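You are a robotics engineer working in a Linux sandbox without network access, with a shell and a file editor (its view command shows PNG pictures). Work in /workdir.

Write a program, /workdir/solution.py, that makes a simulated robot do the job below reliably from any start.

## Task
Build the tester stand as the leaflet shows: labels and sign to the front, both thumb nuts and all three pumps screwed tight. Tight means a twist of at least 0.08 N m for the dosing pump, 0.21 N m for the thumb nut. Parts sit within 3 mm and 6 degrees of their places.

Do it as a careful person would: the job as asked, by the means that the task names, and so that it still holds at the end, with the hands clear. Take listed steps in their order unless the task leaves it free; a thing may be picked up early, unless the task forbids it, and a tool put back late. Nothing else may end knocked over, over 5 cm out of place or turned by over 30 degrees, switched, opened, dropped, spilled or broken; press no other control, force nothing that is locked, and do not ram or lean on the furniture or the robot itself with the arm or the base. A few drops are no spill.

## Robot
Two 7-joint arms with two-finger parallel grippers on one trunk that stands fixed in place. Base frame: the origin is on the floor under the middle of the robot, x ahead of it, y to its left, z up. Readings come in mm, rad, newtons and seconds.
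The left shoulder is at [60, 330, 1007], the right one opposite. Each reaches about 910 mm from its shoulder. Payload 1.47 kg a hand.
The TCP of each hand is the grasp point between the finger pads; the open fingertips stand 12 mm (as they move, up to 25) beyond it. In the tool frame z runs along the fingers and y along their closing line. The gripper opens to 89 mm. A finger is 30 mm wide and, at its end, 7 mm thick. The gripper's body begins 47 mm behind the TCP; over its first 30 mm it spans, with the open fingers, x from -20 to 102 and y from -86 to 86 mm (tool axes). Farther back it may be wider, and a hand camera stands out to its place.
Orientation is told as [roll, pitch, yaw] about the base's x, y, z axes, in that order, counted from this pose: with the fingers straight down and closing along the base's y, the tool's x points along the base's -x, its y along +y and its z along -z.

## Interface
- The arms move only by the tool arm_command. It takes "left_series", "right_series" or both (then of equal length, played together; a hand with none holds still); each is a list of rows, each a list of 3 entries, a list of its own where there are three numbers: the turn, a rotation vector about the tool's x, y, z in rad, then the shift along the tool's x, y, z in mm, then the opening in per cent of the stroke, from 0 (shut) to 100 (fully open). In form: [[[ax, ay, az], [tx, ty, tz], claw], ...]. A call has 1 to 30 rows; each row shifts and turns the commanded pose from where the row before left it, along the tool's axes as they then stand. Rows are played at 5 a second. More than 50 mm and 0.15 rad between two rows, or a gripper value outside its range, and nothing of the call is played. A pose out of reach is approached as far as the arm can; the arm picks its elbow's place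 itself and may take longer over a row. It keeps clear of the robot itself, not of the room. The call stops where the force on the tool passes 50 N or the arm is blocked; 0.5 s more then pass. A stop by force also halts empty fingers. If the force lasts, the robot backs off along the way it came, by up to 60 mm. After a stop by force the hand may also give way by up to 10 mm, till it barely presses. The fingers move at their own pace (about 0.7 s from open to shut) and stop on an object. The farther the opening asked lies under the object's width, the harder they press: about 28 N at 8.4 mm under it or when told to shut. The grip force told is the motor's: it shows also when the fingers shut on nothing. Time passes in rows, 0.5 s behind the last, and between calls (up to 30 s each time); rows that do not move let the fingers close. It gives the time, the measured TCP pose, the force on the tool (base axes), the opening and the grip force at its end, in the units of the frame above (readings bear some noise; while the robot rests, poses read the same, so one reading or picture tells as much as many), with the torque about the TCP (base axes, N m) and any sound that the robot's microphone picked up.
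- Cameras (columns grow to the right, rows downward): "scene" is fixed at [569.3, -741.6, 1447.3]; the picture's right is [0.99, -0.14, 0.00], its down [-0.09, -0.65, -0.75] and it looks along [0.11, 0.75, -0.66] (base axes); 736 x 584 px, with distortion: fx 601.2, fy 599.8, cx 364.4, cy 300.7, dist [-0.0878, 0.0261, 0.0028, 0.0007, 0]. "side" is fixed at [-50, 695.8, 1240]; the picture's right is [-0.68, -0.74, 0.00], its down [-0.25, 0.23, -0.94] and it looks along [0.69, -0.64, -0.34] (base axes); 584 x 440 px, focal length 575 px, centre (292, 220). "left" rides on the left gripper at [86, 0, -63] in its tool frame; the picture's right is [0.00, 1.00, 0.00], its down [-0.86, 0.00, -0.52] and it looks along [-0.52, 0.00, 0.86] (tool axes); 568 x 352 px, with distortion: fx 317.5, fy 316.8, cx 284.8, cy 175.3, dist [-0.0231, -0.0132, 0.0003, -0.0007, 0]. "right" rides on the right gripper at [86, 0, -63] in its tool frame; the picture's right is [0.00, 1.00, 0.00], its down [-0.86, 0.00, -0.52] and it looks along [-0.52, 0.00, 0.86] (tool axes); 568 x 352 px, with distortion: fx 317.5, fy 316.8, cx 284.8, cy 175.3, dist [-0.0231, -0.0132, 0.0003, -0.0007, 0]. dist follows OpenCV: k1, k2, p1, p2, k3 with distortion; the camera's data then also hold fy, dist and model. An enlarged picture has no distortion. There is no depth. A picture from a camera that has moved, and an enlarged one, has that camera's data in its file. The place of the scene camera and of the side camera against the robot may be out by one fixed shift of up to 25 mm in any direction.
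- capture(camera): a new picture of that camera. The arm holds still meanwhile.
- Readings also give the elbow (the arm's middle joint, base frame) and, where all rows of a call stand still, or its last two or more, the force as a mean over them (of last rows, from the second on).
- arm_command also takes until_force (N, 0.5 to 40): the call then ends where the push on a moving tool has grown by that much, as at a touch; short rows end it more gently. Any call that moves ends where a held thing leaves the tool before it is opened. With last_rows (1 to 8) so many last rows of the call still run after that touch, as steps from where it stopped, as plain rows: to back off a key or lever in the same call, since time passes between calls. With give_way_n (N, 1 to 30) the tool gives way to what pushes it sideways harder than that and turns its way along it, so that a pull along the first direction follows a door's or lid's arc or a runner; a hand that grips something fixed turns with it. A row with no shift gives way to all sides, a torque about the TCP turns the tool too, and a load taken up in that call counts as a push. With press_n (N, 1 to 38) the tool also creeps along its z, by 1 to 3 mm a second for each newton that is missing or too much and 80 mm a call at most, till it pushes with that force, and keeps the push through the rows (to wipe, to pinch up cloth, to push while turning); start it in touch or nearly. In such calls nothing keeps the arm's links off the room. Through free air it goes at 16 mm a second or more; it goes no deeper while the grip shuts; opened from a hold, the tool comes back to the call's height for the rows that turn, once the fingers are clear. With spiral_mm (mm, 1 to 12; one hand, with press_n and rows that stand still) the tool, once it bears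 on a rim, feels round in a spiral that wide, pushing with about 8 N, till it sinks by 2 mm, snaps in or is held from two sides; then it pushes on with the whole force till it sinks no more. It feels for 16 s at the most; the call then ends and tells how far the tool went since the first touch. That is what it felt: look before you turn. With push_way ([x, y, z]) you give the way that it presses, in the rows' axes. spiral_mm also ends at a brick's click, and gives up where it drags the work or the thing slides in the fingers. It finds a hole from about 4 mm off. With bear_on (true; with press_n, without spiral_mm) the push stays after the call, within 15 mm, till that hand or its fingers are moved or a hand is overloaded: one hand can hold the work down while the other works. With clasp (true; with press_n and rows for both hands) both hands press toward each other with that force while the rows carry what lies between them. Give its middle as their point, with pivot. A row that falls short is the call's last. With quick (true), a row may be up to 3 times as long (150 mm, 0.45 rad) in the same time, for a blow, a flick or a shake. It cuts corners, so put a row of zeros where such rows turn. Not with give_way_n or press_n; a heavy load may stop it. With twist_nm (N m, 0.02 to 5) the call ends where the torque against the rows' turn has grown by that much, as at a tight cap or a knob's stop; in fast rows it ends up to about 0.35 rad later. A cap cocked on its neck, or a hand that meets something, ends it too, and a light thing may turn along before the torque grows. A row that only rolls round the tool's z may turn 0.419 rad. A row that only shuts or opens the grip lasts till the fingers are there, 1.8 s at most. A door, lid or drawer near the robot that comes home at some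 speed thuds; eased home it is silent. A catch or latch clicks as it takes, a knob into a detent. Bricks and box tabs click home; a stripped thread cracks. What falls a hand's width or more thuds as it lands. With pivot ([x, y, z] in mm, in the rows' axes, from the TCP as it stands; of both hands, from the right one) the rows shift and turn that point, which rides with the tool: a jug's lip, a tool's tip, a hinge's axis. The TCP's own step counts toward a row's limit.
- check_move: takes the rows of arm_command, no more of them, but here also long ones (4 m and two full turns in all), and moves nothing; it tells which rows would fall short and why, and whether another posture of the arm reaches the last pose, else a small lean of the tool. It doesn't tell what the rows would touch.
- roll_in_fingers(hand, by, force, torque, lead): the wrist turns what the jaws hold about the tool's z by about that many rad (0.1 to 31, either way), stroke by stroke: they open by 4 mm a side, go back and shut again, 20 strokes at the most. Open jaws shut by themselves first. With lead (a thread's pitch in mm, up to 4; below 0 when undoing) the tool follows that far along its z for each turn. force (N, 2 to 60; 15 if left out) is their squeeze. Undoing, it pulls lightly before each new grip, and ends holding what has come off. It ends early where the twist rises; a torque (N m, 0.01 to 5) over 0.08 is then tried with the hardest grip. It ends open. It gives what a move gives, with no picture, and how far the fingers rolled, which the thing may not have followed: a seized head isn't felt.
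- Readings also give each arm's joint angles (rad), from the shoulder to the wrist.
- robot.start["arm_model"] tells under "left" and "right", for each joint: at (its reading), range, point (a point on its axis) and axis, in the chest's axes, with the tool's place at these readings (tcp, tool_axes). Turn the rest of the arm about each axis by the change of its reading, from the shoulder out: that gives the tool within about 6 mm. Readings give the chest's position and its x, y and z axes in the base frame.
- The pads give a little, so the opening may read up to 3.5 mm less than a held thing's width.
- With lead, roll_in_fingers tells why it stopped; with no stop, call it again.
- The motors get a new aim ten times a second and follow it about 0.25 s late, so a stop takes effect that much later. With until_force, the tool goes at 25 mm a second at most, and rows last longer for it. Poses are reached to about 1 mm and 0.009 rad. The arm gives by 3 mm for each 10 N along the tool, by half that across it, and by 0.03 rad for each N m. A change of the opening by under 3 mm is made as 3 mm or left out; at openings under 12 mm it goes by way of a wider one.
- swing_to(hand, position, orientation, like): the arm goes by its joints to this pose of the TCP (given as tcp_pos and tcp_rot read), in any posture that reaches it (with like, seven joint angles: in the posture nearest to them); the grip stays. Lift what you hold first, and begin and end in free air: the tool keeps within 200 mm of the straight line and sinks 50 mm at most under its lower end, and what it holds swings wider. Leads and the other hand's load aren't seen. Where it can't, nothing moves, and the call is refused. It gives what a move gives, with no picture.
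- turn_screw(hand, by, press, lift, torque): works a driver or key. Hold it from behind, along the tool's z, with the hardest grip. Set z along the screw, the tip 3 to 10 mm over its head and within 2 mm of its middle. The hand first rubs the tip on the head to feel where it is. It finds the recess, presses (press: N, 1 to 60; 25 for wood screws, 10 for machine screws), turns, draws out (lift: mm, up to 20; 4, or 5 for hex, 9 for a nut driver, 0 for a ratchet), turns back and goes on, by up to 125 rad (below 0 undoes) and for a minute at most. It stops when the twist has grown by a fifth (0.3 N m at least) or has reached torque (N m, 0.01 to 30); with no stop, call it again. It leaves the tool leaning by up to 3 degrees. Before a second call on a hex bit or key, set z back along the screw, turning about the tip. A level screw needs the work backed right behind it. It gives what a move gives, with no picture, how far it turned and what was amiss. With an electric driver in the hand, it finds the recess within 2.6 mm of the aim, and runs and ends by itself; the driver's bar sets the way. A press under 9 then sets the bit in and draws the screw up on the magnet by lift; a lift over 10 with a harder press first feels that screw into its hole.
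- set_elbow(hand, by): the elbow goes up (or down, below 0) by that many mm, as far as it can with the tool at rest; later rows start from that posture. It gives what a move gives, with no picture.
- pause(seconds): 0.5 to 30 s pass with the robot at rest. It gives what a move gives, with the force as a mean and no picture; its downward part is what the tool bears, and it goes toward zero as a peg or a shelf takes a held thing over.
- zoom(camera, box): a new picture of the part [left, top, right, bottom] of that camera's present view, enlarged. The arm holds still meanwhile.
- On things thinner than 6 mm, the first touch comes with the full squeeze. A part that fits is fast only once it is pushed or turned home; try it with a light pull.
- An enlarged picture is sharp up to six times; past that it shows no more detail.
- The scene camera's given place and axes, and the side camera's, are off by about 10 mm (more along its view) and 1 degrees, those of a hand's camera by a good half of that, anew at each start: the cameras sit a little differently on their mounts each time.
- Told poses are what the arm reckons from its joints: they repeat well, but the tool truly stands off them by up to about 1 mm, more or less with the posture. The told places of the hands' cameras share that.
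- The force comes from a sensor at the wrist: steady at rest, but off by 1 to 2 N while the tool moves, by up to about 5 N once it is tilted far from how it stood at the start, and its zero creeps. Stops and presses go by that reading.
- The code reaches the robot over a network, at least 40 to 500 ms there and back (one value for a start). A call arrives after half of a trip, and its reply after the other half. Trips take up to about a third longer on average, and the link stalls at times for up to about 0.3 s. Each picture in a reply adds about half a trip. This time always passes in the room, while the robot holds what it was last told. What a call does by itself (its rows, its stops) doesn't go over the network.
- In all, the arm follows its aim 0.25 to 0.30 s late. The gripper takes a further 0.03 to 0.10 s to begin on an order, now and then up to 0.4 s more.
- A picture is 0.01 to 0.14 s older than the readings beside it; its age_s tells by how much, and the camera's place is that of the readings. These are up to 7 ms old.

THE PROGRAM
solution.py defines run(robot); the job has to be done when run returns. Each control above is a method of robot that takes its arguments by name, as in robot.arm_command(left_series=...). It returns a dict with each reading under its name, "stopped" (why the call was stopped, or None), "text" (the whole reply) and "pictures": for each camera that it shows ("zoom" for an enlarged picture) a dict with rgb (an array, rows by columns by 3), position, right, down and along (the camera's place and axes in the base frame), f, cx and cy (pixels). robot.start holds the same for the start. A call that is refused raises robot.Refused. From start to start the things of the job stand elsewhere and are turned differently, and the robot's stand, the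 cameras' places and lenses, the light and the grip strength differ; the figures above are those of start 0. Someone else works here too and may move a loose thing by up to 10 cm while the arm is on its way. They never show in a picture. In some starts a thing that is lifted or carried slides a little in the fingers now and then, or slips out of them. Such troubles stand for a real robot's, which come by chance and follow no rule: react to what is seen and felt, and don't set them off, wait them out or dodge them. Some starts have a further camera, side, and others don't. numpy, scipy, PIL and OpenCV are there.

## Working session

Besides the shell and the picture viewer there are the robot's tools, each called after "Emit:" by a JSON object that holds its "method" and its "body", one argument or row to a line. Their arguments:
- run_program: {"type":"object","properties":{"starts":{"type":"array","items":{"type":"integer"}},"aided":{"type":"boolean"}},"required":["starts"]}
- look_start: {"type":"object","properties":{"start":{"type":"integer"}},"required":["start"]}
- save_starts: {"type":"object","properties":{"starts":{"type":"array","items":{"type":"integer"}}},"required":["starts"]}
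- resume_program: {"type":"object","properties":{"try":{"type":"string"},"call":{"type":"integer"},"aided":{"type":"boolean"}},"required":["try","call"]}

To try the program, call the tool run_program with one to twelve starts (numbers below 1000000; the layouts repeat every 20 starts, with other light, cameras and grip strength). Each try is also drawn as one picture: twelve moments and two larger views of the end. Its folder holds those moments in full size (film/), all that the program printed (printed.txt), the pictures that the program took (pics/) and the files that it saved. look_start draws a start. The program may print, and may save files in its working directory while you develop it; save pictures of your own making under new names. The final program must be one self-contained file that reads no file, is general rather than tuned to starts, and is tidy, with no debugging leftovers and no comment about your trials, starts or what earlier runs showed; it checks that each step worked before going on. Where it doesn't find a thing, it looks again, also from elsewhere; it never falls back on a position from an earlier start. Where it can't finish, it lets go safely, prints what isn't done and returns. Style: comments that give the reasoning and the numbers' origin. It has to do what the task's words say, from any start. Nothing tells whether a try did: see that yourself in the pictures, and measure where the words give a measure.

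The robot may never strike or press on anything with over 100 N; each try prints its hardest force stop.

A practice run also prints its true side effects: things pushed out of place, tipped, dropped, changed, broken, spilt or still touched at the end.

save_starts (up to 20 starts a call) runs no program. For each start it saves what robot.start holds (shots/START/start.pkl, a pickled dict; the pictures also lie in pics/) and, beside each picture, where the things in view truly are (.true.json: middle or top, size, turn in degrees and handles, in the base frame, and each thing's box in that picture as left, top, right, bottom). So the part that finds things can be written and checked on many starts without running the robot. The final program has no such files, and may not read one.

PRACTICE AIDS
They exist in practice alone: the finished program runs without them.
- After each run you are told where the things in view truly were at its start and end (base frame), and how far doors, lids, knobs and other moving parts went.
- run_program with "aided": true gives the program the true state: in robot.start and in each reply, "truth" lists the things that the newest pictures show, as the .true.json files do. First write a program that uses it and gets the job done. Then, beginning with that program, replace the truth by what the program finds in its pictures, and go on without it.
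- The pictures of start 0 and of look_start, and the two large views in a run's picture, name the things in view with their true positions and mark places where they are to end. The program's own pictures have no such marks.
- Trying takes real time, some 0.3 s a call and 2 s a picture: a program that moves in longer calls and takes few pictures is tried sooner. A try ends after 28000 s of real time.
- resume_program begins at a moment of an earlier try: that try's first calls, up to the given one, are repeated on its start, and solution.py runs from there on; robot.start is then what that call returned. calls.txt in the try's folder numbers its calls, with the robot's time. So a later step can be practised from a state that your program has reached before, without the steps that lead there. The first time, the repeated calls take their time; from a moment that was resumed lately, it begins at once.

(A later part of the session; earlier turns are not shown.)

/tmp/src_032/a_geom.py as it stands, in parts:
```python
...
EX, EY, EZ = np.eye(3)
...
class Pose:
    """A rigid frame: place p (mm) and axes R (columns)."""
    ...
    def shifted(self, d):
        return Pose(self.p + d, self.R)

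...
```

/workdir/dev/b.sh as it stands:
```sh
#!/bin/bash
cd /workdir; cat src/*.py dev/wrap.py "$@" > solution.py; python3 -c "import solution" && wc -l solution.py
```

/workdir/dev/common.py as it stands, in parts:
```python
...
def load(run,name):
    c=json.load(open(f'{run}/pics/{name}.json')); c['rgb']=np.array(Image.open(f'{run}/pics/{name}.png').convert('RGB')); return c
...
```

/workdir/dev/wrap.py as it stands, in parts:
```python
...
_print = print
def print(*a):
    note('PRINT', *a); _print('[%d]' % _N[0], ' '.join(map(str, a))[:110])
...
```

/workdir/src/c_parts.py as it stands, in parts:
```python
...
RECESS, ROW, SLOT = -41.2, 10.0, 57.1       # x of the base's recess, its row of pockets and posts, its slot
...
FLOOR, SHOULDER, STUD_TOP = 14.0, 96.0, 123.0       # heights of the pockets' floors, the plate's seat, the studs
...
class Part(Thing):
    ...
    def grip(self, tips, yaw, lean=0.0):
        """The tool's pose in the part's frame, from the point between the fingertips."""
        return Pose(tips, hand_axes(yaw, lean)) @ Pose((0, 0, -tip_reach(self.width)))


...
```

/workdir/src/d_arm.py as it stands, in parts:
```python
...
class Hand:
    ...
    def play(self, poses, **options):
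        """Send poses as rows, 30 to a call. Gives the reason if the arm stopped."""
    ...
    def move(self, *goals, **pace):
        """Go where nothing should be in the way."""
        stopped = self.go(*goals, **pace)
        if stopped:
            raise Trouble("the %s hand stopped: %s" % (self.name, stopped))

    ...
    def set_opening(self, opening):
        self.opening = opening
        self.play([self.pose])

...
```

View /workdir/pics/m.png

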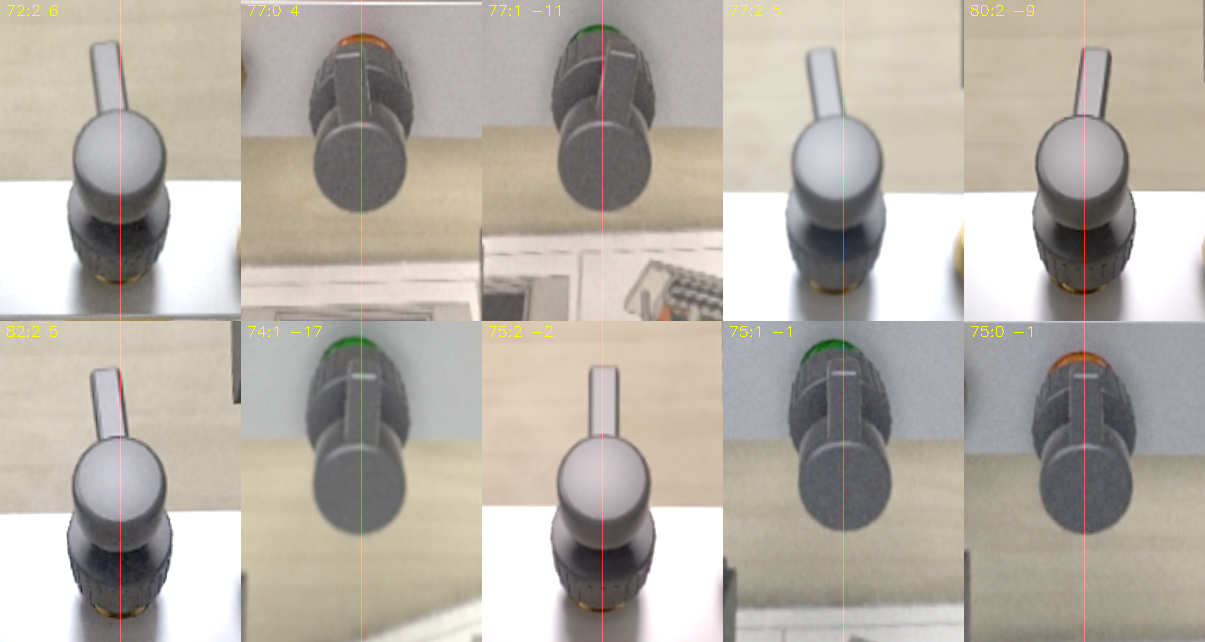

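```bash
cd /workdir && for s in 72 73 74 75 76 77 78 79 80 82 83; do echo -n "$s: "; sed -n '/STEP sign/,$p' runs/044_start$s/trace.txt | grep "# lean\|# short\|# check\|PRINT" | sed 's/   # //; s/(.*yaw/ yaw/' | tr '\n' ';' | cut -c1-330; echo; done; dev/T 044_start82 72 100 | cut -c1-150
```

```text
72: short sign 0 -1.8;lean -5.0 0.7;lean 0.0 0.8;check sign False 0.6 -0.5  yaw 0.1, tilt 0.2);

73: short sign 0 -1.2;lean -5.0 0.62;lean 5.0 0.77;lean -5.0 0.65;lean 5.0 0.73;lean 5.0 0.71;lean 0.0 0.76;check sign False 0.6 -1.0  yaw -0.4, tilt 0.2);

74: short sign 0 -1.6;lean -5.8 0.61;lean 4.1 0.69;lean -5.8 0.68;lean 5.0 0.73;lean 1.7 0.71;check sign False 3.5 -1.2  yaw -0.1, tilt 1.6);check sign False 2.5 -1.0  yaw -0.1, tilt 1.5);

75: short sign 0 -1.7;lean -5.8 0.57;lean 5.0 0.75;lean -0.8 0.77;check sign False 0.5 -0.4  yaw 0.2, tilt 0.2);

76: short sign 0 -1.4;lean -5.0 0.72;lean 0.0 0.82;check sign False 0.7 -0.5  yaw -0.4, tilt 0.3);

77: short sign 0 -0.4;lean -5.8 0.58;lean 5.0 0.79;lean -5.0 0.59;lean 4.1 0.78;lean 5.0 0.83;lean -5.8 0.58;lean 5.0 0.82;lean 5.0 0.81;lean -0.8 0.79;check sign False 0.5 -0.8  yaw -0.2, tilt 0.2);

78: short sign 0 -0.0;lean -5.8 0.6;lean 0.0 0.7;check sign False 0.5 -0.6  yaw 0.0, tilt 0.1);

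79: short sign 0 -1.5;lean -5.8 0.63;lean 5.0 0.7;lean 1.7 0.8;check sign False 2.8 -1.0  yaw -0.3, tilt 1.3);

80: short sign 0 -1.1;lean -5.0 0.76;lean 1.7 0.81;check sign False 2.3 -0.8  yaw 0.0, tilt 1.1);

82: short sign 0 -1.4;lean -5.8 0.71;lean 0.0 0.74;check sign False 0.7 -0.3  yaw -0.4, tilt 0.2);

83: short sign 0 -1.3;lean -5.8 0.64;lean 4.1 0.73;lean 5.0 0.69;lean -5.8 0.59;lean -4.1 0.67;lean 4.1 0.73;lean -5.8 0.65;lean 5.0 0.73;lean 2.5 0.78;lean -5.8 0.62;check sign False 6.2 -1.1  yaw -0.6, tilt 3.0);check sign False 5.2 -0.7  yaw -0.0, tilt 3.1);check sign False 5.0 -0.9  yaw 0.2, tilt 3.1);PRINT trouble: the sign is 

72 l n=15 {'until_force': 4.0} (536.1, 413.6, 820.4; yaw 152.6, tilt 15.9) F[ 0.  -0.6  0.3] w=54.9
73 l n=1  (536.1, 413.6, 820.6; yaw 152.6, tilt 15.9) F[-0.4 -0.6  0.9] w=42.7
74 l n=9 {'until_force': 12.0} (536.2, 413.2, 850.5; yaw 153.1, tilt 15.9) F[-0.2 -0.4 -1.4] w=42.7
75 l n=27  (704.2, -1.2, 878.2; yaw 179.9, tilt 16.2) F[-0.1 -0.4 -1.5] w=42.7
76 capt l shot 18
   # refine ('green bottle', (-16.1, 0.0, 80.0; yaw 180.0, tilt 14.5)) 0.99 
   # sight ('green bottle', (-16.1, 0.0, 80.0; yaw 180.0, tilt 14.5)) None 
77 l n=3  (704.8, 0.1, 860.6; yaw -179.8, tilt 14.4) F[ 0.1 -0.4 -1.6] w=42.7
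78 l n=2  (705.0, -0.8, 861.1; yaw -179.9, tilt 14.5) F[ 0.1 -0.5 -1.3] w=42.7
79 l n=2  (705.9, -0.3, 861.1; yaw -179.9, tilt 14.4) F[ 0.2 -0.5 -1.4] w=42.7
80 l n=2  (704.6, -0.4, 861.6; yaw 179.7, tilt 14.4) F[ 0.  -0.6 -1.6] w=42.7
81 l n=9 {'until_force': 4.0} (704.6, -1.2, 840.8; yaw 180.0, tilt 14.7) F[-0.3 -0.8 -0.5] w=42.7 STOP row 8 (left hand): touch
82 l n=2  (704.9, -0.6, 842.7; yaw 180.0, tilt 14.6) F[-1.1 -0.5 -1.2] w=42.7
83 l n=6 {'until_force': 4.0} (704.7, -0.9, 840.9; yaw 179.9, tilt 14.6) F[-0.6 -0.7 -0.7] w=42.7 STOP row 3 (left hand): touch
   # spiral green bottle 4.9
84 l n=3 {'press_n': 6.0, 'spiral_mm': 3.0} (701.9, -0.6, 840.2; yaw 178.4, tilt 17.2) F[ 1.1 -0.4  4.3] w=42.7
   # short green bottle 4.5
   # PRINT trouble: the green bottle stopped 4.5 mm above its seat
85 l n=4  (701.2, -1.4, 868.7; yaw 178.3, tilt 17.1) F[ 0.2 -0.7 -1.5] w=42.7
86 l n=2  (705.6, -0.6, 876.9; yaw 179.9, tilt 14.4) F[ 0.1 -0.5 -1.5] w=42.7
87 capt l shot 19
88 r n=19  (611.2, -110.2, 968.0; yaw 50.1, tilt 29.0) F[-0.1 -0.2 -0.5] w=88.5
89 capt r shot 20
90 r n=19  (480.0, -400.1, 1021.7; yaw 180.0, tilt 0.1) F[ 0.1  0.7 -0.7] w=88.5
   # refine ('green bottle', (-18.3, 0.1, 81.2; yaw 180.0, tilt 17.2)) 0.82 
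   # refine ('green bottle', (-20.3, 0.1, 80.5; yaw -180.0, tilt 20.0)) 0.79 
   # sight ('green bottle', (-18.3, 0.1, 81.2; yaw 180.0, tilt 17.2)) None 
91 l n=2  (702.5, -0.1, 863.3; yaw -180.0, tilt 17.2) F[ 0.  -0.8 -1.5] w=42.7
92 l n=2  (702.5, -1.4, 861.8; yaw 179.9, tilt 17.2) F[ 0.2 -0.5 -1.7] w=42.7
93 l n=2  (703.5, 0.5, 862.5; yaw 179.9, tilt 17.2) F[-0.1 -0.6 -1.6] w=42.7
94 l n=2  (702.7, -0.1, 862.3; yaw 179.5, tilt 17.2) F[ 0.1 -0.7 -1.5] w=42.7
95 l n=9 {'until_force': 4.0} (702.5, -0.7, 840.1; yaw 179.6, tilt 17.1) F[-0.4 -0.6 -0.6] w=42.7 STOP row 8 (left hand): touch
96 l n=2  (702.5, -0.2, 842.1; yaw 179.8, tilt 17.2) F[-1.2 -0.6 -1.6] w=42.7
97 l n=5 {'until_force': 4.0} (702.4, -0.5, 839.9; yaw 179.9, tilt 17.3) F[-0.7 -0.6 -0.8] w=42.7 STOP row 4 (left hand): touch
   # short green bottle 2.7
98 l n=1  (703.3, -0.3, 839.9; yaw 179.8, tilt 17.3) F[ 0.2 -0.7  0. ] w=53.9
99 l n=5  (702.9, -0.5, 909.8; yaw 179.9, tilt 17.4) F[ 0.  -0.4 -0.5] w=53.9
100 l n=26  (606.4, 2.1, 930.3; yaw -0.2, tilt 24.1) F[-0.1 -0.8 -0.1] w=88.9
```

```bash
cd /workdir && cat dev/x3.py dev/x4.py | cut -c1-200; python3 - <<'E'
import pickle
for r in ('044_start83','044_start74'):
    L,CK=pickle.load(open(f'/workdir/runs/{r}/log.pkl','rb')); print([c[0] for c in CK])
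E
dev/T 044_start83 478 500 | cut -c1-150
```

```text
def experiment(job):
    L, R = job.hands
    for y in (100, 0, -200, 200, 100, 0):
        spot = vec(600, y, 740)
        for a in ((0, 35, 380), (100, 25, 350), (-100, 25, 350)):
            pose = R.viewpoint(spot, *a)
            try:
                if R.manages(pose, 0, EZ): job.travel(R, pose)
            except Trouble as t: note(t)
        if y < 50: job.park(R)
def experiment(job):
    h=job.hands[0]; R=h.robot
    def tr():
        r=R._r.capture(camera='scene')['truth']
        r=r['things'] if isinstance(r,dict) else r
        return [t for t in r if 'sign' in t['name']][0]['centre'][0]
    h.load=None; h.set_opening(24)
    up=Pose((756.5,57.7,939.6),hand_axes(90,-50)); X=lambda d:up.shifted(EX*d)
    for s in (1,-1):
        out=[]
        for end in (-2,-1.5,-1,-.5,0,.5,1)*2:
            h.move(X(-s*17),step=3.0); h.move(X(0),step=5.0); h.move(X(s*(10+end)),step=1.0); x=s*(h.pose(h.foot())[0]-756.5)-10
            h.move(X(0),step=3.0); R.pause(seconds=3); out.append('%.1f:%d'%(x,round(tr()-757)))
        _print(s,*out)
    mid=Pose((756.5,0,754)); G=Pose((0,57.7,939.6-754),hand_axes(90,-50))
    for yaw in (-2,2,-1.2,1.2):
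        out=[]
        for dx in (0,.7,-.7,1.3,-1.3,0,.7,-.7):
            h.move(mid@Pose((dx,0,0))@G@Pose(R=G.R.T@rz(yaw)@G.R)); h.set_opening(-8)
            h.set_opening(24); R.pause(seconds=3); out.append(round(tr()-757))
        _print('skew',yaw,out)
[26, 47, 64, 83, 104, 123, 186, 284, 342, 395, 454, 536]
[26, 47, 66, 87, 104, 122, 180, 260, 319, 380, 438, 485]
478 l n=6  (757.2, 55.7, 941.0; yaw 89.4, tilt 50.0) F[ 0.  -1.1  0.8] w=31.9
479 l n=10  (757.2, 55.8, 940.9; yaw 89.4, tilt 50.0) F[ 0.  -1.3  0.4] w=31.9
480 capt l shot 53
   # lean 4.1 0.73
481 l n=14  (744.0, 54.7, 942.3; yaw 89.9, tilt 50.0) F[ 0.  -1.1  0.7] w=31.9
482 l n=6  (757.7, 55.3, 941.6; yaw 90.0, tilt 49.9) F[ 0.1 -0.9  0.5] w=31.9
483 l n=10  (757.7, 55.3, 941.7; yaw 90.0, tilt 49.9) F[ 0.  -1.2  0.6] w=31.9
484 capt l shot 54
   # lean 5.0 0.69
485 l n=15  (745.5, 55.5, 942.2; yaw 89.8, tilt 50.0) F[-0.2 -0.7  0.5] w=31.9
486 l n=6  (757.7, 55.1, 940.6; yaw 89.8, tilt 49.9) F[-0.2 -1.1  0.5] w=31.9
487 l n=10  (757.5, 55.1, 940.6; yaw 89.8, tilt 50.0) F[-0.3 -1.1  0.5] w=31.9
488 capt l shot 55
   # lean -5.8 0.59
489 l n=15  (769.8, 56.4, 941.4; yaw 89.8, tilt 50.0) F[-0.2 -1.1  0.6] w=31.9
490 l n=6  (757.8, 55.2, 942.0; yaw 89.8, tilt 50.0) F[-0.1 -1.2  0.6] w=31.9
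491 l n=10  (757.9, 55.2, 942.0; yaw 89.8, tilt 50.0) F[-0.2 -1.   0.7] w=31.9
492 capt l shot 56
   # lean -4.1 0.67
493 l n=14  (771.0, 55.5, 942.1; yaw 89.7, tilt 50.1) F[-0.3 -0.9  0.7] w=31.9
494 l n=6  (757.4, 55.0, 941.9; yaw 89.7, tilt 50.0) F[ 0.  -1.1  0.7] w=31.9
495 l n=10  (757.4, 54.9, 941.7; yaw 89.7, tilt 50.0) F[ 0.2 -0.9  0.7] w=31.9
496 capt l shot 57
   # lean 4.1 0.73
497 l n=14  (744.5, 55.5, 941.8; yaw 89.7, tilt 50.0) F[-0.1 -1.   0.7] w=31.9
498 l n=6  (756.8, 55.0, 941.3; yaw 89.7, tilt 50.0) F[-0.2 -1.1  0.6] w=31.9
499 l n=10  (756.8, 55.0, 941.4; yaw 89.7, tilt 50.0) F[-0.3 -1.1  0.7] w=31.9
500 capt l shot 58
   # lean -5.8 0.65
```

```bash
cd /workdir && cat > dev/x5.py <<'E'
def experiment(job):
    h=job.hands[0]; R=h.robot
    def tr():
        r=R._r.capture(camera='scene')['truth']
        r=r['things'] if isinstance(r,dict) else r
        return [t for t in r if 'sign' in t['name']][0]['centre'][0]
    h.load=None; h.set_opening(32)
    up=job.base.pose@Pose((SLOT,0,FLOOR))@job.sign.grip((0,37,171),90,-50); X=lambda d:up.shifted(EX*d)
    for w,slow in ((7,0),(9,0),(11,0),(9,1)):
        out=[]
        for s,dx in ((1,0),(-1,0),(1,1),(-1,1),(1,-1),(-1,-1),(1,0),(-1,0)):
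            h.move(X(-s*19),step=3.0); h.move(X(dx),step=5.0); b=round(tr()-757)
            if slow:
                for o in (26,22,18,15,12): h.set_opening(o)
            h.set_opening(w); h.play([h.pose]*12); ww=h.width; m=round(tr()-757)
            h.set_opening(32); R.pause(seconds=2); out.append('%d>%d>%d'%(b,m,round(tr()-757)))
        _print(w,slow,ww,*out)
E
python3 dev/res.py 044_start83 10 dev/x5.py
```

```text
1814 solution.py
resume 044_start83 call 454 [26, 47, 64, 83, 104, 123, 186, 284, 342, 395, 454, 536]
```

Emit:
{"method": "resume_program", "body": {
  "try": "044_start83",
  "call": 479,
  "aided": true
}}

```text
start 83: the program ran to its end; ended at 1525 s after 330 calls; force stops 0; side effects: none; picture: runs/045_start83/film.png
truly, at the start (base frame, mm): tester bottle middle [586.0, 312.0, 792.0], turned -93.0 degrees; tester bottle middle [540.0, 410.0, 792.0], turned -113.0 degrees; tester bottle middle [560.0, 209.0, 792.0], turned -81.0 degrees; locking plate middle [685.0, 330.0, 758.0], turned -90.0 degrees; drip tray middle [611.0, -264.0, 749.0], turned -87.0 degrees; tester sign middle [770.0, 290.0, 841.0], turned -90.0 degrees; dosing pump middle [748.0, -230.0, 812.0], turned -90.0 degrees; dosing pump middle [748.0, -300.0, 812.0], turned -90.0 degrees; dosing pump middle [748.0, -370.0, 812.0], turned -90.0 degrees; thumb nut middle [548.0, -218.0, 748.0], turned -116.0 degrees; thumb nut middle [543.0, -270.0, 748.0], turned -105.0 degrees
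truly, at the end (base frame, mm): tester bottle middle [710.0, 72.0, 806.0], turned -92.0 degrees; tester bottle middle [710.0, 0.0, 806.0], turned -91.0 degrees; tester bottle middle [710.0, -72.0, 806.0], turned -92.0 degrees; locking plate middle [711.0, 0.0, 839.0], turned -90.0 degrees; drip tray middle [659.0, 0.0, 763.0], turned -90.0 degrees; tester sign middle [752.0, 0.0, 849.0], turned -90.0 degrees; dosing pump middle [703.0, 72.0, 827.0], turned -91.0 degrees; dosing pump middle [703.0, 0.0, 827.0], turned -92.0 degrees; dosing pump middle [703.0, -72.0, 827.0], turned -92.0 degrees; thumb nut middle [710.0, 126.0, 850.0], turned -140.0 degrees; thumb nut middle [710.0, -126.0, 850.0], turned -137.0 degrees; tester stand base middle [700.0, 0.0, 801.0], turned -90.0 degrees; leaflet middle [988.0, 24.0, 873.0], turned -86.0 degrees
7 0 8.1 -5>1>0 5>0>5 -5>1>5 5>0>-5 -5>0>0 5>-1>5 -5>1>5 5>-1>-2
9 0 8.4 -5>1>5 5>1>5 -5>2>2 5>0>-5 -5>0>2 5>-2>-2 -5>0>0 5>-2>-2
11 0 11.2 -5>2>2 5>-2>-2 -5>2>2 5>3>5 -5>1>0 5>-2>-2 -5>2>2 5>-2>-2
9 1 8.4 -5>-1>-5 5>-1>-1 -5>0>-5 5>1>5 -5>0>-5 5>0>0 -5>0>5 5>0>-5
calls 234 shots 0 wall 554
```

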